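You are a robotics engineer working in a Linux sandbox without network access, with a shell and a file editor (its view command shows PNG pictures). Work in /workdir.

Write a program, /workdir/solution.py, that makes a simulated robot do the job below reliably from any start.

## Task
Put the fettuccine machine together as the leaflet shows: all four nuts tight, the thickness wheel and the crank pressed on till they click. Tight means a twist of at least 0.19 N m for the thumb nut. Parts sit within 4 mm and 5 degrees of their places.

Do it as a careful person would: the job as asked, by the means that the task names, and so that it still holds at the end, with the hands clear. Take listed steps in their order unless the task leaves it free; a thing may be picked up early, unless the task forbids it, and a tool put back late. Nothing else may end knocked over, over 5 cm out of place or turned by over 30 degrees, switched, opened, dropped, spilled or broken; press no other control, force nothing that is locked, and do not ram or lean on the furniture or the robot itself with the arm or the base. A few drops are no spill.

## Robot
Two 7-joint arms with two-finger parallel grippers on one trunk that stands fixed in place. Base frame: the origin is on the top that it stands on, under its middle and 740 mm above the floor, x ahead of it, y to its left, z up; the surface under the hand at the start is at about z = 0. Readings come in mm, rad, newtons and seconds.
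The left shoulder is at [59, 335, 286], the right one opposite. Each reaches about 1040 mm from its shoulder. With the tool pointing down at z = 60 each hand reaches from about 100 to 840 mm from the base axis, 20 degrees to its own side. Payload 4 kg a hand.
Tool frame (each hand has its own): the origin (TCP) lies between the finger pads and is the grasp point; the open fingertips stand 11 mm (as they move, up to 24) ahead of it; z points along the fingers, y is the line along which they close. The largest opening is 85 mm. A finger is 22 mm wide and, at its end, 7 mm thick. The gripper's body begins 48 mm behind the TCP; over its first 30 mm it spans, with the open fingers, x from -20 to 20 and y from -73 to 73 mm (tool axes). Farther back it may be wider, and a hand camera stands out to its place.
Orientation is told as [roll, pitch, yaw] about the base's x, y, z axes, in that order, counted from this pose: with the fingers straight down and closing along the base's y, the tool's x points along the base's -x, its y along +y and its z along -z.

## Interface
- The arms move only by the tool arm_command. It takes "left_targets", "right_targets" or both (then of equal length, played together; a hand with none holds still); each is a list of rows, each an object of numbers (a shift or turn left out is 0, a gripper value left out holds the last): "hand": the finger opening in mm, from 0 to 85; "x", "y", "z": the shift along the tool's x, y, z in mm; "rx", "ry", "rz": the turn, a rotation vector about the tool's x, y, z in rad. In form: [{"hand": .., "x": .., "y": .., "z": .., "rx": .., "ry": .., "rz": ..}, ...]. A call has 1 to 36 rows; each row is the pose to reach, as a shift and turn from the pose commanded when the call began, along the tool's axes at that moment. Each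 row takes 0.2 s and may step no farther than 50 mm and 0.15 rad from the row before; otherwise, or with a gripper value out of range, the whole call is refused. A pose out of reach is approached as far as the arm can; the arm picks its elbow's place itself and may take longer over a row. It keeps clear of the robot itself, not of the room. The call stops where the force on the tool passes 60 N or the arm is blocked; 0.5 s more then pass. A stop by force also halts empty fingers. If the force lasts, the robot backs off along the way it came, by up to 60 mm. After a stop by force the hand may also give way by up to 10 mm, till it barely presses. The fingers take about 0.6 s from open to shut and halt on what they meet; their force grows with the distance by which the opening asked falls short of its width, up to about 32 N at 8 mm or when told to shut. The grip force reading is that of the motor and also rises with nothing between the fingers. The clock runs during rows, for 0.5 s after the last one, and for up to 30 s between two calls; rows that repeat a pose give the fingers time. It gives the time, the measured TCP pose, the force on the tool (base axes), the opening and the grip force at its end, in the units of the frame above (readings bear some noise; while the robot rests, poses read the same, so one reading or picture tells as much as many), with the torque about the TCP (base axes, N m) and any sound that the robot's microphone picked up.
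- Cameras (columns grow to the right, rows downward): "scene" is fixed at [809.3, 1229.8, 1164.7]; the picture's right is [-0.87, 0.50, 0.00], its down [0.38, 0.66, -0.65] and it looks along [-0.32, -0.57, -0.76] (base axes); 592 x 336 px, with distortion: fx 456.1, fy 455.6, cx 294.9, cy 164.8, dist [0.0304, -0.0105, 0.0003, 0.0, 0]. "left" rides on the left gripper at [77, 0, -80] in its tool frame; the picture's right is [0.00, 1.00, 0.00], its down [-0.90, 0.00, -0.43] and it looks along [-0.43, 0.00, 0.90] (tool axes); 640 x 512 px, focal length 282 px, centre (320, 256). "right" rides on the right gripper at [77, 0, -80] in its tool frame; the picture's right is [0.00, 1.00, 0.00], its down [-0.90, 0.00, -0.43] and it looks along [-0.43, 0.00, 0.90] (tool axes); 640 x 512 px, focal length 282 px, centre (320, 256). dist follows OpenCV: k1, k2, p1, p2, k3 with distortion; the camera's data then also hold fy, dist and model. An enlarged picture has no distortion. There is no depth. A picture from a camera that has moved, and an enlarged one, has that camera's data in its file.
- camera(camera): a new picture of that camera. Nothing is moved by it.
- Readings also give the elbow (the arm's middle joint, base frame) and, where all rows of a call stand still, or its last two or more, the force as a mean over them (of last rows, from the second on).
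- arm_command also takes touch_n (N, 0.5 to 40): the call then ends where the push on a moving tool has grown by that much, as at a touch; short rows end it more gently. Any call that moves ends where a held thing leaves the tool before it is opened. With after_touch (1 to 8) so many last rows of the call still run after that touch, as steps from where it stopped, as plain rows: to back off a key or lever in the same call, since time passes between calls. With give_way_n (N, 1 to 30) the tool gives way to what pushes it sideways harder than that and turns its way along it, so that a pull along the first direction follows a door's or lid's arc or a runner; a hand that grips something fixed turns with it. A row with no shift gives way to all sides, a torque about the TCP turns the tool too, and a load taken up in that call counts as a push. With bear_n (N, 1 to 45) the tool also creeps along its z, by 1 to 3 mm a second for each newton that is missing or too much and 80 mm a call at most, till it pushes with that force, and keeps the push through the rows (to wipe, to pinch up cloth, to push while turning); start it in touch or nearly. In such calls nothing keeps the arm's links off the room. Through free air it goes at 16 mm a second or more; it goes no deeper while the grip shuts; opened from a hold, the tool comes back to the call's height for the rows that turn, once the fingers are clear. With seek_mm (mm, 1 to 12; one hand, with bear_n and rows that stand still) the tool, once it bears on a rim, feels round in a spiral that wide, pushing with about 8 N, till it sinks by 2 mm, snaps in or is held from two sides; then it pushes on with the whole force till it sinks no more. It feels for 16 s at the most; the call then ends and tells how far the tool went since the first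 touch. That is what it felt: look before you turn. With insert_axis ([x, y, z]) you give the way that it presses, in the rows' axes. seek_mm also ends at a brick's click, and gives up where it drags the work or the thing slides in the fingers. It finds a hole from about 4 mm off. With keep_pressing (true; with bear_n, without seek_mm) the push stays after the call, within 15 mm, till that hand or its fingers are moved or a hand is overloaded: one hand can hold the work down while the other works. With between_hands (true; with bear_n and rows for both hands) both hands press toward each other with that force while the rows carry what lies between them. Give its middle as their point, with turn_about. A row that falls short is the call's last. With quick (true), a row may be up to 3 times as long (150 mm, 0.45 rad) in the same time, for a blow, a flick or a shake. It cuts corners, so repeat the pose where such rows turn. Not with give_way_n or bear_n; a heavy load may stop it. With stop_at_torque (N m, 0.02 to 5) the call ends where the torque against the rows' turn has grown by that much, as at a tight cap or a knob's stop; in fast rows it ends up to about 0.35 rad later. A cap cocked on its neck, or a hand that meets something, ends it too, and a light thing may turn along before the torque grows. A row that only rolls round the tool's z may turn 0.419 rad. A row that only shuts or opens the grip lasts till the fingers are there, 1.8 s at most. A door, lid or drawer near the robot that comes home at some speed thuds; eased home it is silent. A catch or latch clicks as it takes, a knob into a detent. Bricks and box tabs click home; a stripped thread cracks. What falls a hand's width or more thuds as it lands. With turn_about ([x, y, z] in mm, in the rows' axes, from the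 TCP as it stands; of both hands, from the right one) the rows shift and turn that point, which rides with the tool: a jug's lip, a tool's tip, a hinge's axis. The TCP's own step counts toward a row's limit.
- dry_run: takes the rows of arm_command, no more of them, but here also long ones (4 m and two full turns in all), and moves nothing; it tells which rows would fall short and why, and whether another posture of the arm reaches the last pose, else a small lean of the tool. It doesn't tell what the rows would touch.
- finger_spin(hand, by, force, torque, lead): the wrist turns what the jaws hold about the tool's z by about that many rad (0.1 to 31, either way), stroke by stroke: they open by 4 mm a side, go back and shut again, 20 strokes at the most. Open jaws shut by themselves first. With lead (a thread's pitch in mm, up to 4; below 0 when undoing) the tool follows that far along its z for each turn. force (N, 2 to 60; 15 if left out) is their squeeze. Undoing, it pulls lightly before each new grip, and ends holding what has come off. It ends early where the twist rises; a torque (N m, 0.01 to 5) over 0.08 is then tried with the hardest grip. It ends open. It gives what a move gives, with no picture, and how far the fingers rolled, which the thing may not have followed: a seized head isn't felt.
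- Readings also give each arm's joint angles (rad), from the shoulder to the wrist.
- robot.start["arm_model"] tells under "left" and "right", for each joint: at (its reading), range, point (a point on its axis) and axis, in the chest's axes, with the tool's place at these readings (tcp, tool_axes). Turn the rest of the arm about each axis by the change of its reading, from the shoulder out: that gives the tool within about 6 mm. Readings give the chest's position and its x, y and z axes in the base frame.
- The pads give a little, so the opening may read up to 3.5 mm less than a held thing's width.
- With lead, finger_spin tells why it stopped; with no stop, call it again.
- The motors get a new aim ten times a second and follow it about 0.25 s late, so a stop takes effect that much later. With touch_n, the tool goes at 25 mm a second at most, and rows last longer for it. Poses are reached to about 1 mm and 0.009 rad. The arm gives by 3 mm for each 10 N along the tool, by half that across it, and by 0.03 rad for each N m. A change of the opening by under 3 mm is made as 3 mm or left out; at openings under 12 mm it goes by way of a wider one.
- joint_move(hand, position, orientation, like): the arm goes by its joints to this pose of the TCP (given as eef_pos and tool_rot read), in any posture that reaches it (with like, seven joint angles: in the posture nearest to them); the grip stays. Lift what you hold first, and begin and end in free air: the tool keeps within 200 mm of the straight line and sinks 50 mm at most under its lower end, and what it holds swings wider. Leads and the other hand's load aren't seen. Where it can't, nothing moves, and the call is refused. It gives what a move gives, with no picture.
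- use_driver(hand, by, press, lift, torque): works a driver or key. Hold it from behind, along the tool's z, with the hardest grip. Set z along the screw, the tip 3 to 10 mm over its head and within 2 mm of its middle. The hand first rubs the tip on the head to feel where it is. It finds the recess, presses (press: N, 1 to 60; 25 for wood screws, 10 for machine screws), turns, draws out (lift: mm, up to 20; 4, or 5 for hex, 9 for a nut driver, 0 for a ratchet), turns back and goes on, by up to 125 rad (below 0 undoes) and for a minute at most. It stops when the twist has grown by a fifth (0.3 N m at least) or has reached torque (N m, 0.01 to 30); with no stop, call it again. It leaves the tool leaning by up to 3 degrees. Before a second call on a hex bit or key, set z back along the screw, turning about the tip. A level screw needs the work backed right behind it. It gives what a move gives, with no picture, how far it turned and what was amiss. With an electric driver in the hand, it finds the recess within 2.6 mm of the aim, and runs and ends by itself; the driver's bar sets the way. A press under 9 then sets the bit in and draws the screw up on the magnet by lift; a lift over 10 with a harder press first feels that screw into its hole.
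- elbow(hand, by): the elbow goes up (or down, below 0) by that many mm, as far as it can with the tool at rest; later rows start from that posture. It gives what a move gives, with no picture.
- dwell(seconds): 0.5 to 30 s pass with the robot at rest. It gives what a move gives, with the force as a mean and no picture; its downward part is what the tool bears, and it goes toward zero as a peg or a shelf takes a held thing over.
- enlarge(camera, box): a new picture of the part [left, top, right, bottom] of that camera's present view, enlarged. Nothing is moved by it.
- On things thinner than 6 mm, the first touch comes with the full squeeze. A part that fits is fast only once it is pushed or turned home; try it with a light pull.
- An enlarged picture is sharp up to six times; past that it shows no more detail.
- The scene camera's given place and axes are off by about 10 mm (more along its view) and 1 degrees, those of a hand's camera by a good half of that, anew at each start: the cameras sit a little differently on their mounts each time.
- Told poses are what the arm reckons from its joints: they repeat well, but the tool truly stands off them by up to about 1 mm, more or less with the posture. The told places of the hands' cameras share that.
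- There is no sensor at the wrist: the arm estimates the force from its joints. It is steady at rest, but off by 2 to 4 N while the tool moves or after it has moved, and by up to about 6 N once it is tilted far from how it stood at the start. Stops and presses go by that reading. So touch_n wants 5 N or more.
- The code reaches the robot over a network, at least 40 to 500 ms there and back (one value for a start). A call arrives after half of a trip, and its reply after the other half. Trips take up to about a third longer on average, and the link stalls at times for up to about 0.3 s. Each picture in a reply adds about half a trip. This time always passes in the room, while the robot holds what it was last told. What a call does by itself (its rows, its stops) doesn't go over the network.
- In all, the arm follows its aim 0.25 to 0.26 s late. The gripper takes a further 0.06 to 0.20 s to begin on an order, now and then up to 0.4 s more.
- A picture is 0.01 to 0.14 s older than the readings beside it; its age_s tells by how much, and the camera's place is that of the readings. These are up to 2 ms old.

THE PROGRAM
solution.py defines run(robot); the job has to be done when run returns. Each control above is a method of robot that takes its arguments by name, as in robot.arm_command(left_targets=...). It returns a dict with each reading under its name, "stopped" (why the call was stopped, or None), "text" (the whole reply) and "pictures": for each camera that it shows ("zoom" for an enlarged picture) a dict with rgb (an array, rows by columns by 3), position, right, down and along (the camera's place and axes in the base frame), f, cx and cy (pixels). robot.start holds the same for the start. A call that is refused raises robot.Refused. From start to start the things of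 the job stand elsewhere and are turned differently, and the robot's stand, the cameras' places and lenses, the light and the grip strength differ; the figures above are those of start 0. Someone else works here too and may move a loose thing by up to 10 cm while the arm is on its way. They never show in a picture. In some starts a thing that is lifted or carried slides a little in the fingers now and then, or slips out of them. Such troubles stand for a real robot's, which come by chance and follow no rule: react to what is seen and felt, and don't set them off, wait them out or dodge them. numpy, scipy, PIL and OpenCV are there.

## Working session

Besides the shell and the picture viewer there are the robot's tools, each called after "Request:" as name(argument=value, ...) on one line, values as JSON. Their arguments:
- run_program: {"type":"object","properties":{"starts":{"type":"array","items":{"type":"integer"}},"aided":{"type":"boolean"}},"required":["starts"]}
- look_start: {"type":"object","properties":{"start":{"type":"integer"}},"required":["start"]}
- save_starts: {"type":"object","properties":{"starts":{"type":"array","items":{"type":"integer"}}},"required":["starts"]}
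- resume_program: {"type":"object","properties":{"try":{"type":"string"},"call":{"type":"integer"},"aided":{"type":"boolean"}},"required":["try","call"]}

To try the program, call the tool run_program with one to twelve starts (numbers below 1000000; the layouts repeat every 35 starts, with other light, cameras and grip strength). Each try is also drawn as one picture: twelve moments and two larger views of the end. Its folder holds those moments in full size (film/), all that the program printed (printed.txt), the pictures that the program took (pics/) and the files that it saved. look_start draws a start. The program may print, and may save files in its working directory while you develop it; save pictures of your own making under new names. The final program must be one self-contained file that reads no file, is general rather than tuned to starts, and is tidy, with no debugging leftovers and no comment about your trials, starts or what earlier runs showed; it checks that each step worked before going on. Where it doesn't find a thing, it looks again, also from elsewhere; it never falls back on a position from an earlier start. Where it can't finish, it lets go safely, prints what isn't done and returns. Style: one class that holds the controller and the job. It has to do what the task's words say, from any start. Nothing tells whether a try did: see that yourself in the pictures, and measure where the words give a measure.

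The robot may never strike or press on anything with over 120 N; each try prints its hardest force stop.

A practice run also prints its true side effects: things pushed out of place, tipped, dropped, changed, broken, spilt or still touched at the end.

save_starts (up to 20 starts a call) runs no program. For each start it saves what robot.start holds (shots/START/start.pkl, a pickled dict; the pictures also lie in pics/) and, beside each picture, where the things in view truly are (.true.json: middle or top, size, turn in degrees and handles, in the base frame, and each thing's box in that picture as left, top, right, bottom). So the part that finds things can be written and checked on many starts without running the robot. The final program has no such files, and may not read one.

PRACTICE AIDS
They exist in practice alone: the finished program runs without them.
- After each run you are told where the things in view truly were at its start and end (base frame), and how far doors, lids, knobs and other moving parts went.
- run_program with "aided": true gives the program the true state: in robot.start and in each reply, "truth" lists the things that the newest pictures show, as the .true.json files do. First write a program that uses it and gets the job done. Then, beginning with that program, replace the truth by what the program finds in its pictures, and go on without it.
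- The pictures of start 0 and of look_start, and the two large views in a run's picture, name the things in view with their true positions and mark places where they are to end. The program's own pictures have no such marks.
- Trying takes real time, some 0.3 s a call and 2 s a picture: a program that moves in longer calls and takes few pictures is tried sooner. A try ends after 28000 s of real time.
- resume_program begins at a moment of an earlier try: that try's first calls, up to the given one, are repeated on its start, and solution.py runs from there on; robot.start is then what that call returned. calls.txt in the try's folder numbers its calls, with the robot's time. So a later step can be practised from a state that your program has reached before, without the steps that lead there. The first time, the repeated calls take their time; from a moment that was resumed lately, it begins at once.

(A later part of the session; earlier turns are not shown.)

```bash
cd /workdir && cat src/a_head.py src/b_solids.py src/b_z_arm.py
```

```text
"""Puts the fettuccine machine together in the order of its leaflet.

Every part is known as a solid model. The hand camera finds a part by fitting the model's edges to a
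picture: on the table before it is gripped, in the fingers before it is set in, and in the machine
afterwards. Lengths are in mm, angles in rad, and a pose is a 4 x 4 matrix.
"""
from collections import namedtuple
from contextlib import suppress
from functools import cache
from itertools import product

import cv2
import numpy as np
from scipy.optimize import least_squares
from scipy.spatial.transform import Rotation

DEG = np.pi / 180
X, Y, Z = np.eye(3)


# ---------------------------------------------------------------- poses

def shift(x=0.0, y=0.0, z=0.0):
    pose = np.eye(4)
    pose[:3, 3] = x, y, z
    return pose


def turn(axis, angle=1.0):
    pose = np.eye(4)
    pose[:3, :3] = cv2.Rodrigues(np.asarray(axis, float) * angle)[0]
    return pose


def nudge(step):
    """The pose of a shift (first three numbers) and a rotation vector (last three)."""
    return shift(*step[:3]) @ turn(step[3:6])


def step_of(pose):
    return np.r_[pose[:3, 3], Rotation.from_matrix(pose[:3, :3]).as_rotvec()]


def flat(x, y, z, yaw):
    return shift(x, y, z) @ turn(Z, yaw)


def inverse(pose):
    out = np.eye(4)
    out[:3, :3] = pose[:3, :3].T
    out[:3, 3] = -pose[:3, :3].T @ pose[:3, 3]
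    return out


def carry(pose, points):
    return np.asarray(points, float) @ pose[:3, :3].T + pose[:3, 3]


def yaw_of(pose):
    return np.arctan2(pose[1, 0], pose[0, 0])


def wrap(angle):
    return (angle + np.pi) % (2 * np.pi) - np.pi


def first(items):
    return items[0]


def unit(vectors):
    return vectors / np.maximum(np.linalg.norm(vectors, axis=-1, keepdims=True), 1e-9)


def apart(a, b):
    """Distance and angle between two poses."""
    step = step_of(inverse(a) @ b)
    return np.linalg.norm(step[:3]), np.linalg.norm(step[3:])


# ---------------------------------------------------------------- solid models

# solids: convex bodies, each as FACES planes (n, d) with n.p + d <= 0 inside; points and tangents:
# samples of the sharp edges; rods: (end, end, radius) of the round bodies, whose outline depends on the view.
Shape = namedtuple("Shape", "solids points tangents rods")
FACES = 12
NO_SOLIDS, NO_POINTS = np.zeros((0, FACES, 4)), np.zeros((0, 3))
NOTHING = Shape(NO_SOLIDS, NO_POINTS, NO_POINTS, [])


def samples_on(length, gap=2.5):
    count = max(2, int(round(length / gap)))
    return (np.arange(count)[:, None] + 0.5) / count


def line(a, b):
    a, b = np.asarray(a, float), np.asarray(b, float)
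    t = samples_on(np.linalg.norm(b - a))
    return Shape(NO_SOLIDS, a + t * (b - a), np.tile(unit(b - a), (len(t), 1)), [])


def ring(centre, radius, axis=2):
    u, v = np.roll(np.eye(3), -axis, 0)[1:]
    a = 2 * np.pi * samples_on(2 * np.pi * radius, 1.5)
    return Shape(NO_SOLIDS, centre + radius * (np.cos(a) * u + np.sin(a) * v), np.cos(a) * v - np.sin(a) * u, [])


def join(*shapes):
    return Shape(*(np.concatenate([s[k] for s in shapes]) for k in range(3)), sum((s.rods for s in shapes), []))


def prism(outline, low, high, axis=2):
    """A convex outline, given in the two axes that follow `axis`, swept along that axis."""
    w, u, v = np.roll(np.eye(3), -axis, 0)
    low, high = sorted((low, high))
    corners = np.array([a * u + b * v for a, b in outline])
    planes, edges = [np.r_[w, -high], np.r_[-w, low]], []
    for a, b in zip(corners, np.roll(corners, -1, 0)):
        normal = unit(np.cross(b - a, w))
        normal *= np.sign(normal @ (a - corners.mean(0)))
        planes.append(np.r_[normal, -normal @ a])
        edges += [line(a + low * w, b + low * w), line(a + high * w, b + high * w), line(a + low * w, a + high * w)]
    return join(*edges)._replace(solids=np.array([planes + planes[:1] * (FACES - len(planes))]))


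def box(xs, ys, zs):
    return prism([(xs[0], ys[0]), (xs[1], ys[0]), (xs[1], ys[1]), (xs[0], ys[1])], *zs)


def blank(shape):
    """The same body without edges: it only hides things."""
    return Shape(shape.solids, NO_POINTS, NO_POINTS, [])


def edges_above(shape, height):
    keep = shape.points[:, 2] > height
    return shape._replace(points=shape.points[keep], tangents=shape.tangents[keep])


def rod(at, radius, low, high, axis=2, rims=True):
    w, u, v = np.roll(np.eye(3), -axis, 0)
    angles = np.arange(FACES - 2) * 2 * np.pi / (FACES - 2)
    body = blank(prism(at + radius * np.c_[np.cos(angles), np.sin(angles)], low, high, axis))
    ends = [at[0] * u + at[1] * v + h * w for h in (low, high)]
    return join(body._replace(rods=[(*ends, radius)]), *(ring(end, radius, axis) for end in ends if rims))


def moved(shape, pose):
    normals = shape.solids[..., :3] @ pose[:3, :3].T
    solids = np.concatenate([normals, (shape.solids[..., 3] - normals @ pose[:3, 3])[..., None]], -1)
    return Shape(solids, carry(pose, shape.points), shape.tangents @ pose[:3, :3].T,
                 [(carry(pose, a), carry(pose, b), r) for a, b, r in shape.rods])


def inside(solids, points, margin=0.0):
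    hit = np.zeros(len(points), bool)
    for planes in solids:
        hit |= (points @ planes[:, :3].T + planes[:, 3]).max(1) < margin
    return hit


def clash(a, b, depth=1.0):
    """Whether two shapes reach into each other by more than that."""
    return inside(a.solids, b.points, -depth).any() or inside(b.solids, a.points, -depth).any()


def fused(*shapes):
    """Shapes joined into one body: edges that vanish in a flat face or inside the body are dropped."""
    shape = join(*shapes)
    u = unit(np.cross(shape.tangents, [0.31, 0.53, 0.79]))
    v = np.cross(shape.tangents, u)
    angles = np.arange(24) * np.pi / 12
    filled = sum(inside(shape.solids, shape.points + 0.2 * (np.cos(a) * u + np.sin(a) * v), 1e-6) for a in angles)
    keep = (abs(filled - 12) > 1) & (filled < 22)
    return shape._replace(points=shape.points[keep], tangents=shape.tangents[keep])


def hidden(solids, eye, points):
    """Which points cannot be seen from the eye."""
    rays = points - eye
    rays *= 1 - 0.8 / np.linalg.norm(rays, axis=1, keepdims=True)
    out = np.zeros(len(points), bool)
    for planes in solids:
        rate = rays @ planes[:, :3].T
        with np.errstate(divide="ignore", invalid="ignore"):
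            t = -(planes[:, :3] @ eye + planes[:, 3] + 0.1) / rate
        enter = np.where(rate < 0, t, 0).max(1)
        leave = np.where(rate >= 0, t, 1).min(1)
        out |= np.maximum(enter, 0) < np.minimum(leave, 1)
    return out


def outline(shape, eye):
    """Points and tangents of all edges, with the outlines of the round bodies as seen from the eye."""
    parts = [shape]
    for a, b, radius in shape.rods:
        axis = unit(b - a)
        toward = eye - a - axis * (axis @ (eye - a))
        lean = min(radius / np.linalg.norm(toward), 1.0)
        for side in (-1, 1):
            out = radius * (lean * unit(toward) + side * np.sqrt(1 - lean ** 2) * np.cross(axis, unit(toward)))
            parts.append(line(a + out, b + out))
    return join(*parts)[1:3]


# ---------------------------------------------------------------- the arm

DOWN = np.diag([-1.0, 1.0, -1.0, 1.0])      # the tool pointing down, closing along y
LENS_TILT = np.arcsin(0.43)
LENS = shift(77, 0, -80) @ turn(Y, -LENS_TILT) @ turn(Z, 90 * DEG)


def tip_depth(opening):
    """How far the fingertips stand ahead of the TCP."""
    return 11 + 57.15 * (np.sqrt(1 - ((opening / 2 - 5) / 57.15) ** 2) - 0.761)


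def finger_shape(opening):
    """The pads and links of both fingers, and the gripper's body."""
    half, tip, parts = opening / 2, tip_depth(opening), [box((-38, 38), (-38, 38), (-150, -70))]
    for outline, wide in (([(-0.3, 0.5), (7.5, 0.5), (7.5, -38), (-0.3, -38)], 11.5),
                          ([(7, -14), (13, -40), (1, -40)], 13),
                          ([(1, -40), (14, -42), (33, -49), (30, -59), (2, -52)], 14),
                          ([(2, -43), (13, -42), (19 - half, -80 - tip), (6 - half, -80 - tip)], 20),
                          ([(20, -50), (33, -48), (66 - half, -80 - tip), (50 - half, -80 - tip)], 14)):
        parts += [prism([(side * (half + y), tip + z) for y, z in outline], -wide, wide, 0) for side in (-1, 1)]
    return join(*parts)


WRIST = join(box((65, 100), (-14, 14), (-110, -74)), box((-55, 0), (-25, 25), (-130, -90)),
             box((-45, 78), (-49, 49), (-190, -135)))


def arm_chain(model, joints):
    """The tool's pose and the points on the joints' axes, in the chest's axes."""
    pose, points = np.eye(4), []
    for angle, at, point, axis in zip(joints, model["at"], model["point"], model["axis"]):
        points.append(carry(pose, point))
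        joint = turn(unit(np.array(axis)), angle - at)
        joint[:3, 3] = point - joint[:3, :3] @ point
        pose = pose @ joint
    tool = shift(*model["tcp"])
    tool[:3, :3] = np.transpose(model["tool_axes"])
    return pose @ tool, np.array(points)


def arm_posture(model, pose):
    """Joint angles with the elbow up that reach the pose (chest's axes), and how far they stay from their limits."""
    wrist = carry(pose, [0, 0, -309]) - model["point"][1]
    bearing = np.arctan2(wrist[1], wrist[0])
    guess = np.array([bearing * model["axis"][0][2], 0.3, 0, 1.7, 0, 1.1, 0])
    twist = step_of(inverse(arm_chain(model, guess)[0]) @ pose)
    guess[6] = wrap(twist[5] * np.sign(np.dot(model["axis"][6], model["tool_axes"][2])))

    def miss(joints):
        return np.r_[step_of(inverse(pose) @ arm_chain(model, joints)[0]) * [1, 1, 1, 300, 300, 300], 3 * joints[2]]

    solution = least_squares(miss, guess, method="lm", xtol=1e-4, ftol=1e-4, max_nfev=250)
    joints = wrap(solution.x)
    low, high = np.transpose(model["range"])
    spare = min((joints - low).min(), (high - joints).min())
    return joints, spare if np.linalg.norm(solution.fun[:6]) < 1 else -1.0
```

```bash
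cd /workdir && cat src/c_models.py src/d_vision.py src/d_z_search.py
```

```text
# ---------------------------------------------------------------- the machine and its parts

# The frame's axes: origin on the table midway between the cheeks, x toward the crank, y toward the chute.
PLATE_TOP, CHEEK_TOP, STUD_TOP, PIN_TOP, SLOT_FLOOR, BAR_TOP = 12.0, 125.0, 150.0, 136.0, 96.7, 139.0
CHEEK_X, STUD_Y, PIN_X, COMB_Y, GUIDE_Y, AXLE_END = 87.0, 80.0, -122.0, -62.0, 63.0, 117.0
ROLLER_Y = (41.0, 15.0, -15.0, -41.0)
AXLE_Z, PITCH = SLOT_FLOOR + 5, 13.0      # the rollers' height; the distance between their ribs
CHUTE_SEAT = shift(0, GUIDE_Y, 96)
CHUTE_PLATE = shift(0, -1.8, 33.4) @ turn(X, 41.7 * DEG)        # the chute's sloping face in the chute's axes


def frame_shape():
    parts = [prism([(-95, 0), (95, 0), (95, 10.5), (93.5, PLATE_TOP), (-93.5, PLATE_TOP), (-95, 10.5)], -139, 97.5, 0),
             box((-138, -96), (-29.5, 29.5), (PLATE_TOP, CHEEK_TOP)), rod((PIN_X, 0), 3, CHEEK_TOP, PIN_TOP)]
    slots = [(COMB_Y, 2.45)] + [(y, 5.45) for y in reversed(ROLLER_Y)]
    ends = [(-92, 0)] + [(y + side * half, 1.9) for y, half in slots for side in (-1, 1)] + [(92, 0)]
    for side in (-1, 1):
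        parts += [box((side * 78, side * 96), (-92, 92), (PLATE_TOP, SLOT_FLOOR)),
                  box((side * 67, side * 78), (GUIDE_Y - 2.5, GUIDE_Y + 2.5), (91.5, 96))]
        for (a, bevel_a), (b, bevel_b) in zip(ends[::2], ends[1::2]):
            tooth = [(a, SLOT_FLOOR), (b, SLOT_FLOOR), (b, CHEEK_TOP - 2.1), (b - bevel_b, CHEEK_TOP),
                     (a + bevel_a, CHEEK_TOP), (a, CHEEK_TOP - 2.1)]
            parts.append(prism(tooth, side * 78, side * 96, 0))
        for end in (-1, 1):
            jaw = [(GUIDE_Y + end * y, z) for y, z in ((2.5, 91.5), (7.8, 91.5), (7.8, 124), (3.8, 124), (2.5, 122.3))]
            parts += [rod((side * CHEEK_X, end * STUD_Y), 2.9, CHEEK_TOP, STUD_TOP - 1),
                      prism(jaw, side * 67, side * 78, 0)]
    return fused(*parts)


def dish_shape():
    parts = [blank(box((-65, 65), (-70, 70), (0, 3)))]
    for side in (-1, 1):
        parts += [blank(box((side * 62.3, side * 64.9), (-68, 68), (0, 17.4))),
                  blank(box((-63, 63), (side * 67.3, side * 69.9), (0, 17.4)))]
        for inset, z in ((0, 17.4), (2.7, 17.4), (0.1, 0.3)):
            parts += [line((side * (65 - inset), -63, z), (side * (65 - inset), 63, z)),
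                      line((-58, side * (70 - inset), z), (58, side * (70 - inset), z))]
    return join(*parts)


def roller_shape(grooved, axle_end=94.0):
    barrel = [rod((0, 0), 12.5, -76, 76, 0)]
    if grooved:
        barrel = [rod((0, 0), 10.25, -75, 75, 0, rims=False)]
        barrel += [rod((0, 0), 12.45, x - 3.25 - 1.25 * (x < -70), x + 3.25 + 1.25 * (x > 70), 0)
                   for x in PITCH * np.arange(-5.5, 6)]
    return fused(rod((0, 0), 4.95, -93.5, axle_end - 0.5, 0), *barrel)


def comb_shape():
    teeth = [box((x - 2.8, x + 2.8), (-1.85, 1.85), (0.3, 11.1)) for x in PITCH * np.arange(-5, 6)]
    ends = [box((side * 73, side * 93.8), (-1.85, 1.85), (0.3, 11.1)) for side in (-1, 1)]
    ribs = [box((side * 73, side * 76), (-3.75, 3.75), (0.3, 23.7)) for side in (-1, 1)]
    return fused(box((-93.8, 93.8), (-1.85, 1.85), (11.1, 25.5)), *teeth, *ends, *ribs)


def bar_shape():
    return join(box((-10.95, 10.95), (-92, 92), (0, 13.8)), *(ring((0, y, 13.8), 3.7) for y in (-STUD_Y, STUD_Y)))


def nut_shape():
    return join(fused(rod((0, 0), 12.2, 4, 17), rod((0, 0), 7.8, 0, 4)), ring((0, 0, 17.4), 5.05), ring((0, 0, 0), 3.3))


def wheel_shape():
    return join(fused(rod((0, 0), 14.8, 4.8, 19.9), rod((0, 0), 16.1, 0, 4.8)), ring((0, 0, 20.1), 8.9), ring((0, 0, 0), 3.8))


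def chute_shape():
    sloping = [box((-66, 66), (0, 76.1), (-2.5, 0))]
    sloping += [box((side * 63.2, side * 66), (13.3, 76.1), (0, 7.25)) for side in (-1, 1)]
    return fused(box((-74.8, 74.8), (-1.9, 1.9), (0, 25.8)), box((-66, 66), (-1.9, 1.9), (25.8, 33.5)),
                 moved(join(*sloping), CHUTE_PLATE))


def crank_shape():
    """The origin is the mouth of the socket; the arm hangs down."""
    return join(rod((0, 0), 9.5, 0, 24.1, 0), ring((0, 0, 0), 6.5, 0), box((19.5, 23.3), (-5.8, 5.8), (-75.8, -8)),
                rod((0, -70), 9.5, 31, 78, 0, rims=False), rod((0, -70), 6.4, 78, 84, 0))


# A colour is a list of ranges (lowest, highest) of log brightness, warmth (red over blue) and redness.
STEEL = [((4.1, -0.02, -0.12), (9, 0.78, 0.12))]
BRASS = [((0, 0.4, -1), (9, 9, -0.11)), ((5.3, -0.1, -1), (9, 9, 0.1))]
BLACK = [((0, 0.05, -0.12), (5.3, 0.65, 0.12)), ((0, -0.3, -0.2), (3.3, 0.9, 0.2))]
WHITE = [((4.6, -0.08, -0.15), (9, 0.7, 0.12))]
RED = [((0, 0, 0.13), (9, 9, 9))]
CAP = [((0, 0.25, -1), (9, 9, -0.08))] + RED        # the yellow or red disc on top of a knob

# core: points well inside the body; symmetry: how many turns about its own x and z leave it looking the same;
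# rests: the ways in which it lies, the usual one first; falls: further ways in which it lies after a fall;
# grasps: poses of the fingertips in its axes, best first; width: what the fingers hold of it;
# sure: the likeness from which on it counts as found.
Part = namedtuple("Part", "name shape core colour symmetry rests falls grasps width sure")
ROUND = 360


def part_of(name, shape, rests, grasps=(), width=0.0, colour=(), symmetry=(1, 1), sure=0.36, falls=()):
    spots = np.random.default_rng(0).uniform(shape.points.min(0), shape.points.max(0), (6000, 3))
    core = spots[inside(shape.solids, spots, -0.8)][:200]
    grasps = [grasp @ turn(Z, flip) @ DOWN @ shift(z=-tip_depth(width)) for grasp in grasps for flip in (0, np.pi)]
    return Part(name, shape, core, colour, symmetry, rests, list(falls), grasps, width, sure)


def symmetry_at(part, rest):
    """How many turns about the upright leave a part at rest looking the same."""
    return part.symmetry[1] if abs(rest[2, 2]) > 0.99 else 1


def leaning(grasp, angle, width):
    """The grasp leant about the line along which the fingers close, with their lower corners no deeper than before."""
    return grasp @ shift(z=tip_depth(width) - 11 * abs(np.sin(angle))) @ turn(Y, angle) @ shift(z=-tip_depth(width))


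def roller(name, shape, colour, ends):
    return part_of(name, shape, [shift(z=23.5)], [shift(x, 0, -6) for x in (0, -26, 26)], 24.7, colour, (ROUND, ends),
                   falls=[shift(z=15), shift(z=28) @ turn(Y, 11 * DEG)])


def knob(name, shape, grip_height, width, colour, sure):
    falls = [shift(z=3 + shape.points[:, 2].max()) @ turn(X, np.pi), shift(z=3 + width / 2) @ turn(X, 90 * DEG)]
    return part_of(name, shape, [shift(z=3)], [shift(z=grip_height)], width, colour, (1, ROUND), sure, falls)


ACROSS = turn(Z, 90 * DEG)
FRAME = part_of("frame", frame_shape(), [np.eye(4)])
FRAME_TOP = FRAME._replace(shape=edges_above(FRAME.shape, 90))
DISH = part_of("flour dish", dish_shape(), [shift(z=4)], [shift(0, -68.65, 4.8)], 2.8, WHITE, (1, 2), 0.6)
# Held 9 mm off its middle and leaning a little, the hand and its camera pass between the cheeks.
DISH.grasps[:] = [leaning(grasp @ shift(-9, 0, 1.3), 7 * DEG, DISH.width) for grasp in DISH.grasps]
SMOOTH = roller("smooth roller", roller_shape(False), STEEL, 2)
SHORT = roller("short grooved roller", roller_shape(True), BRASS, 2)
LONG = roller("long grooved roller", roller_shape(True, AXLE_END), BRASS, 1)
COMB = part_of("comb", comb_shape(), [shift(z=19)], [shift(x, 0, 14) for x in (0, -26, 26)], 3.7, BLACK, (1, 2))
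BAR = part_of("bearing bar", bar_shape(), [shift(z=4)], [shift(0, y, 3.5) @ ACROSS for y in (0, -25, 25)],
              22, RED, (2, 2), 0.55, [shift(z=14) @ turn(Y, 90 * DEG)])
NUT = knob("thumb nut", nut_shape(), 5, 24.3, BLACK + CAP, 0.5)
WHEEL = knob("thickness wheel", wheel_shape(), 7.5, 29.6, WHITE + RED, 0.58)
CHUTE = part_of("feed chute", chute_shape(), [shift(z=6) @ turn(X, -a * DEG) for a in (1.8, 57, 15, 29, 43, 70)],
                [CHUTE_PLATE @ shift(x, 40, 0.6) @ ACROSS for x in (-64.6, 64.6)], 2.8, RED)
CRANK = part_of("crank", crank_shape(), [shift(z=13.5) @ turn(X, side * 90 * DEG) for side in (1, -1)],
                [turn(X, -side * 90 * DEG) @ shift(21.4, side * 24, -5.5) @ ACROSS for side in (1, -1)], 6.0, sure=0.56)

# ---------------------------------------------------------------- fitting models to pictures

# image: smoothed RGB; camera and tool: their poses in the base frame; cover: solids of the fingers there.
View = namedtuple("View", "image f centre camera tool cover")
Match = namedtuple("Match", "points normals found weight")
EDGE_STEP = 5.0         # grey levels a pixel that count as half an edge
AXLE_SHOWS = 0.3        # from this value of axle_shows on, a roller is the long one
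CELL, BINS = 2.0, 8     # mm a cell of a plan of the table; edge directions told apart


def project(view, points):
    """Pixels of points given in the camera's axes."""
    return view.centre + view.f * points[:, :2] / np.maximum(points[:, 2:], 1.0)


def sample(image, pixels):
    pixels = pixels.astype(np.float32)
    return cv2.remap(image, pixels[..., 0], pixels[..., 1], cv2.INTER_LINEAR, borderMode=cv2.BORDER_REPLICATE)


def in_picture(view, pixels, margin=3):
    return ((pixels > margin) & (pixels < np.array(view.image.shape[1::-1]) - 1 - margin)).all(-1)


def visible_edges(view, shape, pose, others=NO_SOLIDS):
    """Edge points of the shape that the view shows, with their pixels and their normals in the picture."""
    to_camera = inverse(view.camera) @ pose
    eye = inverse(to_camera)[:3, 3]
    points, tangents = outline(shape, eye)
    pixels = project(view, carry(to_camera, points))
    along = project(view, carry(to_camera, points + 0.1 * tangents)) - pixels
    depth = carry(to_camera, points)[:, 2]
    keep = np.flatnonzero(in_picture(view, pixels) & (depth > 15)
                          & (np.linalg.norm(along, axis=1) * depth > 0.03 * view.f))
    keep = keep[~hidden(shape.solids, eye, points[keep])]
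    keep = keep[~hidden(np.concatenate([view.cover, others]), view.camera[:3, 3], carry(pose, points[keep]))]
    return points[keep], pixels[keep], unit(along[keep])[:, ::-1] * [1, -1]


def match_edges(view, shape, pose, reach, others=NO_SOLIDS):
    """For each visible edge point, the clearest nearby step in the picture across that edge."""
    points, pixels, normals = visible_edges(view, shape, pose, others)
    if not len(points):
        return Match(points, normals, pixels, np.zeros(0))
    steps = np.arange(-np.ceil(2 * reach + 1), np.ceil(2 * reach + 1) + 0.1, 0.5)
    across = pixels[:, None] + steps[:, None] * normals[:, None]
    sideways = normals[:, None, ::-1] * [1, -1]
    profile = sum(sample(view.image, across + k * sideways) for k in (-1.5, 0, 1.5)) / 3
    slope = np.sqrt(((profile[:, 2:] - profile[:, :-2]) ** 2).mean(2))
    before, here, after = slope[:, :-2], slope[:, 1:-1], slope[:, 2:]
    offset = steps[2:-2] + 0.25 * (before - after) / np.minimum(before - 2 * here + after, -1e-6)
    strength = here ** 2 / (here ** 2 + EDGE_STEP ** 2) * ((here >= before) & (here > after))
    best = (strength * np.sqrt(here) * np.exp(-0.5 * (steps[2:-2] / reach) ** 2)).argmax(1)
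    rows = np.arange(len(points))
    weight = strength[rows, best]
    return Match(points, normals, pixels + normals * np.where(weight > 0, offset[rows, best], 0)[:, None], weight)


def misses(view, match, to_camera):
    return ((project(view, carry(to_camera, match.points)) - match.found) * match.normals).sum(1)


def fit(views, shape, place, slack, reaches=(6, 4, 2.5, 1.5, 1.2), others=NO_SOLIDS):
    """The numbers p for which the shape's edges lie best on the pictures.

    place(p, k) gives the poses of the camera and of the shape for view k; slack is how far from zero
    each number is expected to be.
    """
    slack = np.asarray(slack, float)
    p = np.zeros(len(slack))

    def residual(q):
        poses = [place(q, k) for k in range(len(views))]
        return np.concatenate([misses(v, m, inverse(c) @ s) for v, m, (c, s) in zip(views, matches, poses)])

    for reach in reaches:
        matches = []
        for k, view in enumerate(views):
            camera, pose = place(p, k)
            matches.append(match_edges(view._replace(camera=camera), shape, pose, reach, others))
        strength = np.concatenate([m.weight for m in matches])
        for _ in range(4):
            r = residual(p)
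            jacobian = np.stack([(residual(p + d) - r) * 100 for d in np.diag(slack / 100)], 1)
            weighted = jacobian.T * (0.2 * strength / (1 + (r / (0.5 * reach)) ** 2) ** 2)
            p = p - slack * np.linalg.solve(weighted @ jacobian + np.eye(len(p)), weighted @ r + p / slack)
    return p


def edge_score(view, shape, pose, others=NO_SOLIDS):
    """The share of the visible edge points that lie on an edge of the picture, and their number."""
    match = match_edges(view, shape, pose, 1.2, others)
    hits = match.weight * np.exp(-0.5 * (misses(view, match, inverse(view.camera) @ pose) / 0.9) ** 2)
    return hits.sum() / max(len(hits), 1), len(hits)


def has_colour(rgb, colour):
    """From 0 to 1, how well each pixel lies within one of the colour's ranges of brightness, warmth and redness."""
    red, green, blue = np.moveaxis(np.log(rgb + 6), -1, 0)
    tones = np.stack([(red + green + blue) / 3, red - blue, 0.6 * red - green + 0.4 * blue], -1)
    out = np.zeros(rgb.shape[:-1], np.float32)
    for low, high in colour:
        margin = (np.minimum(tones - np.float32(low), np.float32(high) - tones) / np.float32([0.4, 0.16, 0.08])).min(-1)
        out = np.maximum(out, np.clip(margin + 0.5, 0, 1))
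    return out


def settle(view, part, pose, rise=1.0, reach=5.0, others=NO_SOLIDS, slide=5.0):
    """Refine the pose of a part that rests on something: it may shift, and turn about the upright."""
    def place(p, _=0):
        return view.camera, shift(*p[:3]) @ pose @ turn(pose[2, :3], p[3])
    return place(fit([view], part.shape, place, [slide, slide, rise, slide / 130], np.geomspace(reach, 1.2, 5), others))[1]


def colour_score(view, part, pose, others=NO_SOLIDS):
    """The share of the part's visible body that has the part's colour."""
    spots = carry(pose, part.core)
    pixels = project(view, carry(inverse(view.camera), spots))
    pixels = pixels[in_picture(view, pixels) & ~hidden(np.concatenate([view.cover, others]), view.camera[:3, 3], spots)]
    return has_colour(sample(view.image, pixels[None]), part.colour).mean() if len(pixels) and part.colour else 1.0


def likeness(view, part, pose, others=NO_SOLIDS, expected=20):
    """From 0 to 1, how much the picture looks as if the part lay there, with so many edge points in sight."""
    score, count = edge_score(view, part.shape, pose, others)
    return score * min(count / max(expected, 20), 1) * (0.5 + 0.5 * colour_score(view, part, pose, others))


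def axle_shows(view, pose):
    """From 0 to 1, how much the stretch beyond a short roller's end looks like its axle and unlike what lies beside."""
    across = unit(np.cross(X, carry(inverse(pose), view.camera[:3, 3])))
    profiles = []
    for begin, aside in ((103, 0), (82, 0), (103, -11), (103, 11)):
        spots = carry(pose, [x * X + (y + aside) * across for x in range(begin, begin + 10) for y in np.arange(-3.5, 4)])
        pixels = project(view, carry(inverse(view.camera), spots))
        if not in_picture(view, pixels).all() or hidden(view.cover, view.camera[:3, 3], spots).any():
            return AXLE_SHOWS
        profiles.append(sample(view.image, pixels.reshape(10, 8, 2)).mean(0))
    from_axle, *from_beside = (np.linalg.norm(profiles[0] - profile) for profile in profiles[1:])
    return min(from_beside) / (min(from_beside) + from_axle + 1)


def recognition(view, part, pose, others):
    """The likeness and the pose of a part that was fitted here, perhaps some ribs or teeth off or end for end."""
    eye = carry(inverse(pose), view.camera[:3, 3])
    expected = (~hidden(part.shape.solids, eye, outline(part.shape, eye)[0])).sum() / 2
    slips = [pose @ shift(x=PITCH * k) for k in (range(-3, 4) if part in (COMB, SHORT, LONG) else (0,))]
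    score, pose = max(((likeness(view, part, slip, others, expected), slip) for slip in slips), key=first)
    if part in (SHORT, LONG):
        shows, pose = max(((axle_shows(view, end), end) for end in (pose, pose @ turn(Z, np.pi))), key=first)
        score *= np.clip(0.5 + (shows - AXLE_SHOWS) * (5 if part is LONG else -5), 0, 1)
    if part in (NUT, WHEEL) and abs(pose[2, 2]) > 0.6:
        upright = pose[2, 2] > 0
        face = part._replace(core=ring((0, 0, 18 * upright), 2).points, colour=CAP)
        score *= 1 - 0.4 * abs(colour_score(view, face, pose) - upright)
    return score, pose


def levelled(part, pose):
    """The pose with the lean taken out by which it differs from the nearest way in which the part rests."""
    if part.symmetry[0] == ROUND:
        up = unit(pose[2, :3] * [0, 1, 1])
    else:
        up = max((rest[2, :3] for rest in part.rests), key=lambda up: up @ pose[2, :3])
    middle = part.shape.points.mean(0)
    return pose @ shift(*middle) @ turn(np.cross(up, pose[2, :3])) @ shift(*-middle)


def align(views, part, pose, others=NO_SOLIDS, reach=3.0):
    """Refine the pose of a loose part; it counts as leaning only where that fits clearly better."""
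    middle = part.shape.points.mean(0)
    free = np.array([part.symmetry[0] != ROUND, 1, part.symmetry[1] != ROUND])

    def refined(start, lean):
        def place(p, k=0):
            spin = free * (start[:3, :3].T @ p[3:])
            return views[k].camera, shift(*p[:3]) @ start @ shift(*middle) @ turn(spin) @ shift(*-middle)

        return place(fit(views, part.shape, place, [4, 4, 4, lean, lean, 0.06], np.geomspace(reach, 1.2, 5), others))[1]

    level, leaning = refined(levelled(part, pose), 1e-6), refined(pose, 0.1)
    counts = [edge_score(view, part.shape, level, others)[1] for view in views]
    scores = [np.mean([likeness(view, part, p, others, count) for view, count in zip(views, counts)]) for p in (level, leaning)]
    return leaning if scores[1] > 1.3 * scores[0] else level


def edge_maps(plan):
    """For each direction, how clearly each cell of a plan of the table shows such an edge."""
    dx, dy = cv2.Sobel(plan, -1, 1, 0, scale=0.125), cv2.Sobel(plan, -1, 0, 1, scale=0.125)
    xx, yy, xy = ((a * b).mean(2) for a, b in ((dx, dx), (dy, dy), (dx, dy)))
    energy = xx + yy + 1e-6
    strength = energy / (energy + EDGE_STEP ** 2 + cv2.blur(energy, (9, 9)))
    maps = []
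    for angle in np.arange(BINS) * np.pi / BINS:
        c, s = float(np.cos(angle)), float(np.sin(angle))
        clear = cv2.dilate(strength * ((c * c * xx + 2 * c * s * xy + s * s * yy) / energy) ** 6, np.ones((3, 3)))
        maps.append(clear - 0.7 * cv2.blur(clear, (21, 21)))
    return maps


def some(rows, count):
    return rows[np.random.default_rng(0).permutation(len(rows))[:count]]


def stencil(part, rest, eye):
    """How a part at rest looks from the eye: rows of x, y, z, edge direction (nan for its colour) and weight."""
    lying = moved(part.shape, rest)
    points, tangents = outline(lying, eye)
    along = tangents[:, :2] - (points - eye)[:, :2] * tangents[:, 2:] / (points - eye)[:, 2:]
    seen = ~hidden(lying.solids, eye, points) & (np.linalg.norm(along, axis=1) > 0.35)
    edges = some(np.c_[points, np.arctan2(along[:, 1], along[:, 0]) + np.pi / 2][seen], 150)
    groups = [(edges, 1.0)]
    if part.colour:
        across = np.c_[np.cos(edges[:, 3]), np.sin(edges[:, 3]), 0 * edges[:, 3]]
        halo = np.concatenate([edges[:, :3] + gap * across for gap in (-9, -5, 5, 9)])
        for x, y in ((-2, -2), (-2, 2), (2, -2), (2, 2)):
            halo = halo[~hidden(lying.solids, eye, 2 * (halo + [x, y, 0]) - eye)]
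        groups += [(np.c_[spots, np.full(len(spots), np.nan)], weight)
                   for spots, weight in ((some(carry(rest, part.core), 70), 0.5), (some(halo, 70), -0.4))]
    rows = []
    for spots, weight in groups:
        far = np.linalg.norm(spots[:, :2] - edges[:, :2].mean(0), axis=1)
        share = 1 + (far / far.mean()) ** 3
        rows.append(np.c_[spots, weight * share / share.sum()])
    return np.concatenate(rows)


def search(view, part, rest, middle, radius, count):
    """The best poses of a part near `middle`, each its pose at rest shifted and turned on the table."""
    body = carry(rest, part.shape.points)
    extent, level = np.linalg.norm(body[:, :2], axis=1).max() + 12, np.percentile(body[:, 2], 70)
    pad, span = int(extent / CELL) + 2, 2 * int(radius / CELL) + 1
    size = span + 2 * pad
    corner = np.asarray(middle[:2]) - CELL * (size // 2)
    x, y = np.meshgrid(*2 * [(np.arange(2 * size) - 0.5) * CELL / 2])
    table = np.c_[x.ravel(), y.ravel(), np.zeros(x.size)] + [*corner, level]
    pixels = project(view, carry(inverse(view.camera), table)).reshape(*x.shape, 2)
    plan = sample(view.image, pixels)
    maps = [cv2.resize(m * in_picture(view, pixels), (size, size), interpolation=cv2.INTER_AREA)
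            for m in edge_maps(plan) + [has_colour(plan, part.colour)]]
    nadir = (view.camera[:2, 3] - corner) / CELL

    @cache
    def layer(storey, kind):
        scale = 1 - 4 * storey / (view.camera[2, 3] - level)
        return cv2.warpAffine(maps[kind], np.c_[scale * np.eye(2), (1 - scale) * nadir], (size, size))

    @cache
    def spots_at(sector):
        return stencil(part, rest, carry(inverse(flat(*middle[:2], 0, sector / 3)), view.camera[:3, 3]))

    period = 2 * np.pi / symmetry_at(part, rest)
    best, best_yaw = np.full((span, span), -np.inf, np.float32), np.zeros((span, span))
    for yaw in np.linspace(0, period, max(1, int(period * extent / (1.4 * CELL))), endpoint=False):
        spots = spots_at(round(3 * yaw))
        cells = np.round(carry(turn(Z, yaw), spots[:, :3])[:, :2] / CELL).astype(int) + pad
        kinds = np.nan_to_num(np.round((spots[:, 3] + yaw) * BINS / np.pi) % BINS, nan=BINS).astype(int)
        storeys = np.round((spots[:, 2] - level) / 4).astype(int)
        total = np.zeros((span, span), np.float32)
        for (u, v), storey, kind, weight in zip(cells, storeys, kinds, spots[:, 4]):
            total = cv2.scaleAdd(layer(storey, kind)[v:v + span, u:u + span], weight, total)
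        best_yaw[total > best] = yaw
        best = np.maximum(best, total)
    rows, columns = np.nonzero(best == cv2.dilate(best, np.ones((9, 9))))
    order = np.argsort(-best[rows, columns])[:count]
    return [(best[v, u], flat(*(corner + CELL * (np.array([u, v]) + pad)), 0, best_yaw[v, u]) @ rest)
            for v, u in zip(rows[order], columns[order])]
```

```bash
cd /workdir && cat src/g_control.py; cat tools/devtail.py tools/build.sh tmp/full.py tmp/t.py
```

```text
# ---------------------------------------------------------------- the controller and the job

CLEAR_HEIGHT = 250.0    # with the TCP this high, whatever is carried passes over the machine
LIKELY = 0.36           # the least likeness at which a part counts as seen


class Assembler:
    """The left hand does the work; the right one only backs the machine. A mishap is a RuntimeError."""

    def __init__(self, robot):
        self.robot = robot
        self.mishaps = (RuntimeError, robot.Refused)
        self.now = dict(robot.start)
        self.arms = robot.start["arm_model"]
        self.chest = shift(*self.now["chest position"])
        self.mount = np.eye(4)      # how the hand camera truly sits, against how it is told to sit
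        self.frame = None           # the frame's pose
        self.built = []             # the parts set in so far, with their poses in the frame's axes
        self.places = {}            # for each kind of part, about where it lies
        self.fallen = []            # the kinds of part of which one has got away from the hand
        self.lost = None            # where the hand was at the last mishap with the part at hand
        self.doubts = []            # where that part seemed to lie but did not
        self.part = None            # the part in hand ...
        self.taken = None           # ... its pose in the tool's axes as it was taken ...
        self.held = None            # ... and as it was last seen
        self.origin = None          # where it lay
        self.clicked = False

    # ------------------------------------------------------------ moving

    def call(self, control, **arguments):
        """Run one control; gives why it stopped early, if it did."""
        self.now.update(getattr(self.robot, control)(**arguments))
        self.clicked |= any(sound in self.now["text"] for sound in ("snap", "click"))
        if self.part and ("left the tool" in self.now["text"] or self.opening() < 0.35 * self.part.width):
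            self.fallen.append(self.part)
            self.part = None
            raise RuntimeError("it slipped out of the fingers")
        return self.now["stopped"]

    def tool(self, hand="left"):
        pose = shift(*self.now[hand + "_eef_pos"])
        pose[:3, :3] = Rotation.from_euler("xyz", self.now[hand + "_tool_rot"]).as_matrix()
        return pose @ DOWN

    def opening(self, hand="left"):
        return self.now[hand + "_gripper_width"]

    def posture(self, pose, hand="left"):
        return arm_posture(self.arms[hand], inverse(self.chest) @ pose)

    def ease(self, *poses):
        """How far the left arm's joints stay from their limits over these poses."""
        return min(self.posture(pose)[1] for pose in poses)

    def play(self, poses, hand="left", opening=None, **options):
        """Lead the tool through the poses, a row each. It may stop early only as the options ask."""
        for begin in range(0, len(poses), 36):
            back = inverse(self.tool(hand))
            rows = [dict(zip(("x", "y", "z", "rx", "ry", "rz"), step_of(back @ pose).tolist()))
                    for pose in poses[begin:begin + 36]]
            if opening is not None:
                rows[0]["hand"] = float(opening)
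            stopped = self.call("arm_command", **{hand + "_targets": rows}, **options)
            if stopped and not options:
                raise RuntimeError(stopped)
            if stopped:
                return

    def move(self, goal, hand="left", stride=25.0, **options):
        """Go straight to the goal, starting and ending gently."""
        start = self.tool(hand)
        step = step_of(inverse(start) @ goal)
        count = int(1.3 * max(np.linalg.norm(step[:3]) / stride, np.linalg.norm(step[3:]) / 0.11)) + 1
        t = np.arange(1, count + 1) / count
        self.play([start @ shift(*k * step[:3]) @ turn(step[3:], k) for k in t - np.sin(2 * np.pi * t) / 22], hand, **options)

    def feel(self, goal, hand="left", touch=6.0):
        """Go to the goal unless something is in the way; gives the distance that is left."""
        left = np.inf
        for harder in (0, 3, 3, 3):
            self.move(goal, hand, touch_n=touch + harder)
            before, left = left, apart(self.tool(hand), goal)[0]
            if not self.now["stopped"] or left > before - 1:
                break
        return left

    def lift(self, by, hand="left", stride=25.0):
        self.move(shift(z=by) @ self.tool(hand), hand, stride)

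    def rise(self, hand="left"):
        if self.tool(hand)[2, 3] < CLEAR_HEIGHT - 5:
            self.lift(CLEAR_HEIGHT - self.tool(hand)[2, 3], hand)

    def grip(self, opening, hand="left"):
        self.play([self.tool(hand)], hand, min(opening, 85))
        return self.opening(hand)

    def swing(self, goal, hand="left"):
        """Go to the goal by the joints, into the posture with the elbow up."""
        joints, spare = self.posture(goal, hand)
        if spare < 0:
            raise RuntimeError(f"the {hand} arm cannot reach {goal[:3, 3].round()}")
        angles = Rotation.from_matrix((goal @ DOWN)[:3, :3]).as_euler("xyz")
        if self.call("joint_move", hand=hand, position=goal[:3, 3].tolist(), orientation=angles.tolist(), like=joints.tolist()):
            raise RuntimeError(self.now["stopped"])

    def go_above(self, goal, hand="left"):
        """Rise and swing over the goal; where the robot itself is in the way, by a point farther out."""
        above = shift(z=max(CLEAR_HEIGHT - goal[2, 3], 0)) @ goal
        self.rise(hand)
        try:
            self.swing(above, hand)
        except self.robot.Refused:
            self.swing(shift(420 - above[0, 3], 0, 40) @ above, hand)
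            self.swing(above, hand)

    def park_right(self):
        self.go_above(flat(330, -320, 380, -90 * DEG) @ DOWN, "right")

    def travel(self, goal, hand="left"):
        """Go to the goal by way of a height that clears everything."""
        self.go_above(goal, hand)
        if goal[2, 3] < CLEAR_HEIGHT:
            self.move(goal, hand)

    # ------------------------------------------------------------ seeing

    def snap(self, target, zoom=1.0):
        """A picture from the left hand, enlarged round the target."""
        self.call("dwell", seconds=0.5)
        tool, half = self.tool(), np.array([320, 256]) / zoom
        spot = carry(inverse(tool @ LENS @ self.mount), target)
        middle = np.clip([320, 256] + 282 * spot[:2] / spot[2], half, [640, 512] - half)
        self.call("enlarge", camera="left", box=np.r_[middle - half, middle + half].tolist())
        picture = self.now["pictures"]["zoom"]
        camera = shift(*picture["position"])
        camera[:3, :3] = Rotation.from_matrix(np.transpose([picture[k] for k in ("right", "down", "along")])).as_matrix()
        return View(cv2.GaussianBlur(picture["rgb"].astype(np.float32), (0, 0), 0.8), picture["f"],
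                    np.array([picture["cx"], picture["cy"]]) - 0.5, camera @ self.mount, tool,
                    moved(finger_shape(self.opening()), tool).solids)

    def look(self, target, distance, zoom, heading=np.pi, slant=0.0):
        """Look down at the target from that distance, the view leaning toward the heading."""
        for farther, share in ((0, 1), (40, 1), (80, 1), (0, 0), (60, 0), (120, 0)):
            eye = flat(*target, heading) @ turn(Y, -slant * share)
            goal = eye @ shift(z=distance + farther) @ turn(Y, 11 * DEG) @ DOWN @ shift(*-LENS[:3, 3])
            if self.ease(goal, shift(z=max(CLEAR_HEIGHT - goal[2, 3], 0)) @ goal) > 0.05:
                with suppress(self.robot.Refused):
                    self.travel(goal)
                    return self.snap(target, zoom)
        self.travel(shift(max(target[0], 400), target[1], 330) @ flat(0, 0, 0, heading) @ DOWN)
        return self.snap(target, zoom)


import json, pickle, inspect, base64
np.set_printoptions(suppress=True, precision=1, linewidth=200, legacy='1.25')
U = np.array([1, 1, 1, 1 / DEG, 1 / DEG, 1 / DEG])
def true_of(A, name):
    return [t for t in A.now.get('truth') or [] if name in t['name']]
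def true_err(A, part, pose):
    ts = true_of(A, part.name.split()[-1] if 'roller' not in part.name else part.name)
    c = carry(pose, (part.shape.points.min(0) + part.shape.points.max(0)) / 2)
    if not ts: return ''
    t = min(ts, key=lambda t: np.linalg.norm(c - t['centre']))
    return 'TRUE-EST %s tilt %s' % (t['centre'] - c, t.get('tilt'))
def true_tool(A, part, tool, held):
    ts = true_of(A, part.name.split()[-1] if 'roller' not in part.name else part.name)
    c = carry(tool @ held, (part.shape.points.min(0) + part.shape.points.max(0)) / 2)
    if not ts: return ''
    t = min(ts, key=lambda t: np.linalg.norm(c - t['centre']))
    return tool[:3, :3].T @ (t['centre'] - c)
class Dev(Assembler):
    def pick(self, *a):
        super().pick(*a); self.held0 = self.held
    seen = {}
    trace = []
    def watch(self):
        if self.frame is None or not self.now.get('truth'): return
        fr = true_of(self, 'frame')
        if not fr: return
        F = inverse(flat(*fr[0]['centre'][:2], 0, fr[0]['yaw'] * DEG) @ shift(20.5)); self.seen = dict(self.seen)
        for k, (p, s) in enumerate(self.built):
            ts = true_of(self, p.name)
            c = carry(s, (p.shape.points.min(0) + p.shape.points.max(0)) / 2)
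            if not ts: continue
            q = min((carry(F, t['centre']) for t in ts), key=lambda q: np.linalg.norm(q - c))
            if np.linalg.norm(q - c) > 24 and len(ts) < sum(b is p for b, _ in self.built): continue
            if k in self.seen and np.linalg.norm(q - self.seen[k]) > 3.5 and np.linalg.norm(self.seen[k] - c) < 24 and np.linalg.norm(q - c) < 60:
                print('   [%d] MOVED' % self.calls, p.name, q - c, [f.function for f in inspect.stack()[2:6]], 'tool', carry(F, self.tool()[:3, 3]), self.opening())
            if k not in self.seen or np.linalg.norm(q - self.seen[k]) > 3.5: self.seen[k] = q
    shots = 0
    calls = 0
    def call(self, control, **k):
        self.calls += 1
        try: return super().call(control, **k)
        except self.robot.Refused as e: print('   [%d] REFUSED' % self.calls, control, e, k.get('position'), self.tool()[:3, 3]); raise
        finally:
            t = self.now['text']; r = self.now['stopped']; self.watch(); self.trace.append((self.tool()[:3, 3], np.array(self.now['left_ft_force']))); del self.trace[:-40]
            s = [l for l in t.split('\n') if any(w in l.lower() for w in ('heard', 'sound', 'click', 'thud', 'crack'))]
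            if s: print('   [%d] SOUND' % self.calls, s)
            if r and 'as much as was asked' not in r: print('   [%d] STOP' % self.calls, control, r[:110], self.tool()[:3, 3])
    def snap(self, target, zoom=1.0):
        v = super().snap(target, zoom)
        self.shots += 1
        who = [f.function for f in inspect.stack()[1:4] if f.function not in ('look', 'run', '<listcomp>', '<module>', '<lambda>')]
        name = 'v%03d_%s' % (self.shots, who[0] if who else '')
        cv2.imwrite(name + '.png', self.now['pictures']['zoom']['rgb'][..., ::-1])
        pickle.dump(dict(view=tuple(v._replace(image=None)), frame=self.frame, held=self.held, held0=getattr(self,'held0',None), part=self.part and self.part.name, opening=self.opening(), built=[(p.name, s) for p, s in self.built], truth=self.now.get('truth'), target=target), open(name + '.pkl', 'wb'))
        return v
    def spot(self, view, part, *a, **k):
        r = super().spot(view, part, *a, **k)
        print('  v%03d spot %s %.2f' % (self.shots, part.name, r[0]), r[1][:3, 3], step_of(r[1])[3:] / DEG, true_err(self, part, r[1]))
        return r
    def follow_part(self, view):
        h = self.taken; r = super().follow_part(view)
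        print('  v%03d hand %.2f' % (self.shots, r), step_of(inverse(h) @ self.held) * U, true_err(self, self.part, view.tool @ self.held), 'NOM', true_tool(self, self.part, view.tool, self.held0))
        return r
    def follow_frame(self, view):
        f = self.frame; r = super().follow_frame(view)
        e = (step_of(inverse(f) @ self.frame) * U)[[0, 1, 2, 5]]
        if not r or abs(e).max() > 1.2: print('  v%03d frame' % self.shots, r, e)
        return r
    def feel(self, goal, hand='left', *a, **k):
        r = super().feel(goal, hand, *a, **k)
        if r > 1.5: print('  [%d] feel left %.1f' % (self.calls, r), inspect.stack()[1].function, self.now[hand + '_ft_force'])
        return r
    def inspect(self, part, seat):
        r = super().inspect(part, seat)
        print('  v%03d inspect %s %.2f' % (self.shots, part.name, r[0]), r[1] * U, true_err(self, part, self.frame @ seat))
        return r
    def install(self, part, seat, *a):
        self.mark('%02d' % len(self.built), part.name); super().install(part, seat, *a)
    def tighten_nut(self, seat, step):
        y = lambda: [t['yaw'] for t in true_of(self, 'nut') if np.linalg.norm(carry(self.frame, seat[:3, 3]) - t['centre']) < 25]
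        a = y(); c = self.calls; r = super().tighten_nut(seat, step); print('   tighten', r, a, y(), 'calls', self.calls - c); return r
    def press(self, d):
        p = self.tool()[:3, 3]; c = self.calls; self.trace = []; r = super().press(d); print('   trace', ' '.join('%.1f/%.0f' % (d @ (q - p), -d @ f) for q, f in self.trace)); print('   press', self.clicked, self.calls - c, self.now['left_ft_force'], self.now['right_ft_force'], 'opening', self.opening(), 'moved', self.tool()[:3, 3] - p); return r
    def grips_true(self, *a):
        r = super().grips_true(*a)
        if not r: print('  v%03d grip is off' % self.shots)
        return r
    def calibrate(self):
        super().calibrate(); print('  mount', step_of(self.mount) * U, self.frame[:2, 3], [(t['centre'], t['yaw']) for t in true_of(self, 'frame')])
    def find_frame(self):
        r = super().find_frame(); print('  v%03d found frame' % self.shots, self.frame[:2, 3], '%.1f' % (yaw_of(self.frame) / DEG)); return r
    def mark(self, tag, note=''):
        s = {k: v for k, v in self.__dict__.items() if k not in ('robot', 'now', 'built', 'part', 'mishaps', 'fallen')}
        s['built'] = [(p.name, q) for p, q in self.built]; s['part'] = self.part and self.part.name
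        pickle.dump(s, open('state_%s.pkl' % tag, 'wb'))
        print('== MARK', tag, note, 'call', self.calls, 't', self.now['time'])
    @classmethod
    def resume(cls, robot, blob, calls=None):
        A = cls.__new__(cls); A.part = None; A.clicked = False; A.__dict__.update(pickle.loads(base64.b64decode(blob))); A.robot = robot; A.fallen = []; A.mishaps = (RuntimeError, robot.Refused); A.now = dict(robot.start)
        parts = {p.name: p for p in globals().values() if isinstance(p, Part)}
        A.built = [(parts[n], q) for n, q in A.built]; A.part = parts.get(A.part); A.calls = calls or A.calls
        return A
_align = align
def align(views, part, pose, others=NO_SOLIDS, *a):
    r = _align(views, part, pose, others, *a)
    if len(views) > 1: print('       hover', step_of(inverse(pose) @ r) * U, 'z %.1f' % r[2, 3], ['%.2f' % likeness(v, part, r, others) for v in views])
    return r

import builtins
LOG=[]
def print(*a,**k):
    t=' '.join(map(str,a))
    if not t.startswith(' ') and not t.startswith('==') or 'SOUND' in t and 'thud' in t: LOG.append(t[:70])
    builtins.print(*a,**k)
def finish():
    builtins.print(' '*2400); builtins.print(' | '.join(LOG)[-700:])
#!/bin/bash
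# build.sh body.py [runs/NNN_startS/state_TAG.pkl] : production sources + a development body (+ STATE for Dev.resume)
cd /workdir; cat src/[a-h]_*.py tools/devtail.py "$1" > solution.py
if [ -n "$2" ]; then echo "STATE='$(base64 -w0 $2)'" >> solution.py; python3 -c "import pickle;print('resume at call',pickle.load(open('$2','rb'))['calls'])"; fi
python3 -c "import ast;ast.parse(open('solution.py').read())"
def run(robot):
    A=Dev(robot)
    try: A.assemble(); print('ALL DONE')
    except RuntimeError as e: print('FAILED',e)
    finish()
exec(open('tools/off.py').read())
import collections
R=collections.defaultdict(list); caps=collections.defaultdict(list)
for f in sorted(glob.glob('runs/03[12]_start*/v*_find.pkl')):
    d=pickle.load(open(f,'rb'))
    if not 8<=len(d['built'])<=10: continue
    v,d=L(f[:-9]); done=set()
    for T in d['truth']:
        for name,p in (('nut',NUT),('wheel',WHEEL)):
            if name not in T['name'] or T['centre'][2]>40: continue
            if not in_picture(v,project(v,carry(inverse(v.camera),np.array([T['centre']]))),40).all() or hidden(v.cover,v.camera[:3,3],np.array([T['centre']])).any(): continue
            if T['tilt']==0 and ((name,f[:17]) in caps or np.linalg.norm(np.array(T['centre'])-d['target'])>100): continue
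            out=[]
            for rest in p.rests+p.falls:
                out.append(max((recognition(v,p,align([v],p,settle(v,p,q,3)),NO_SOLIDS) for _,q in search(v,p,rest,T['centre'],10,2)),key=first))
            if T['tilt']==0: caps[name,f[:17]]=colour_score(v,p._replace(core=ring((0,0,18),2).points,colour=CAP),out[0][1])
            R[name,T['tilt']].append([o[0] for o in out])
np.set_printoptions(precision=2)
for k,l in sorted(R.items()):
    l=np.array(l); print(k,len(l),'min',l.min(0),'med',np.median(l,0),'max',l.max(0))
print(np.sort(list(caps.values()))[:8])
```

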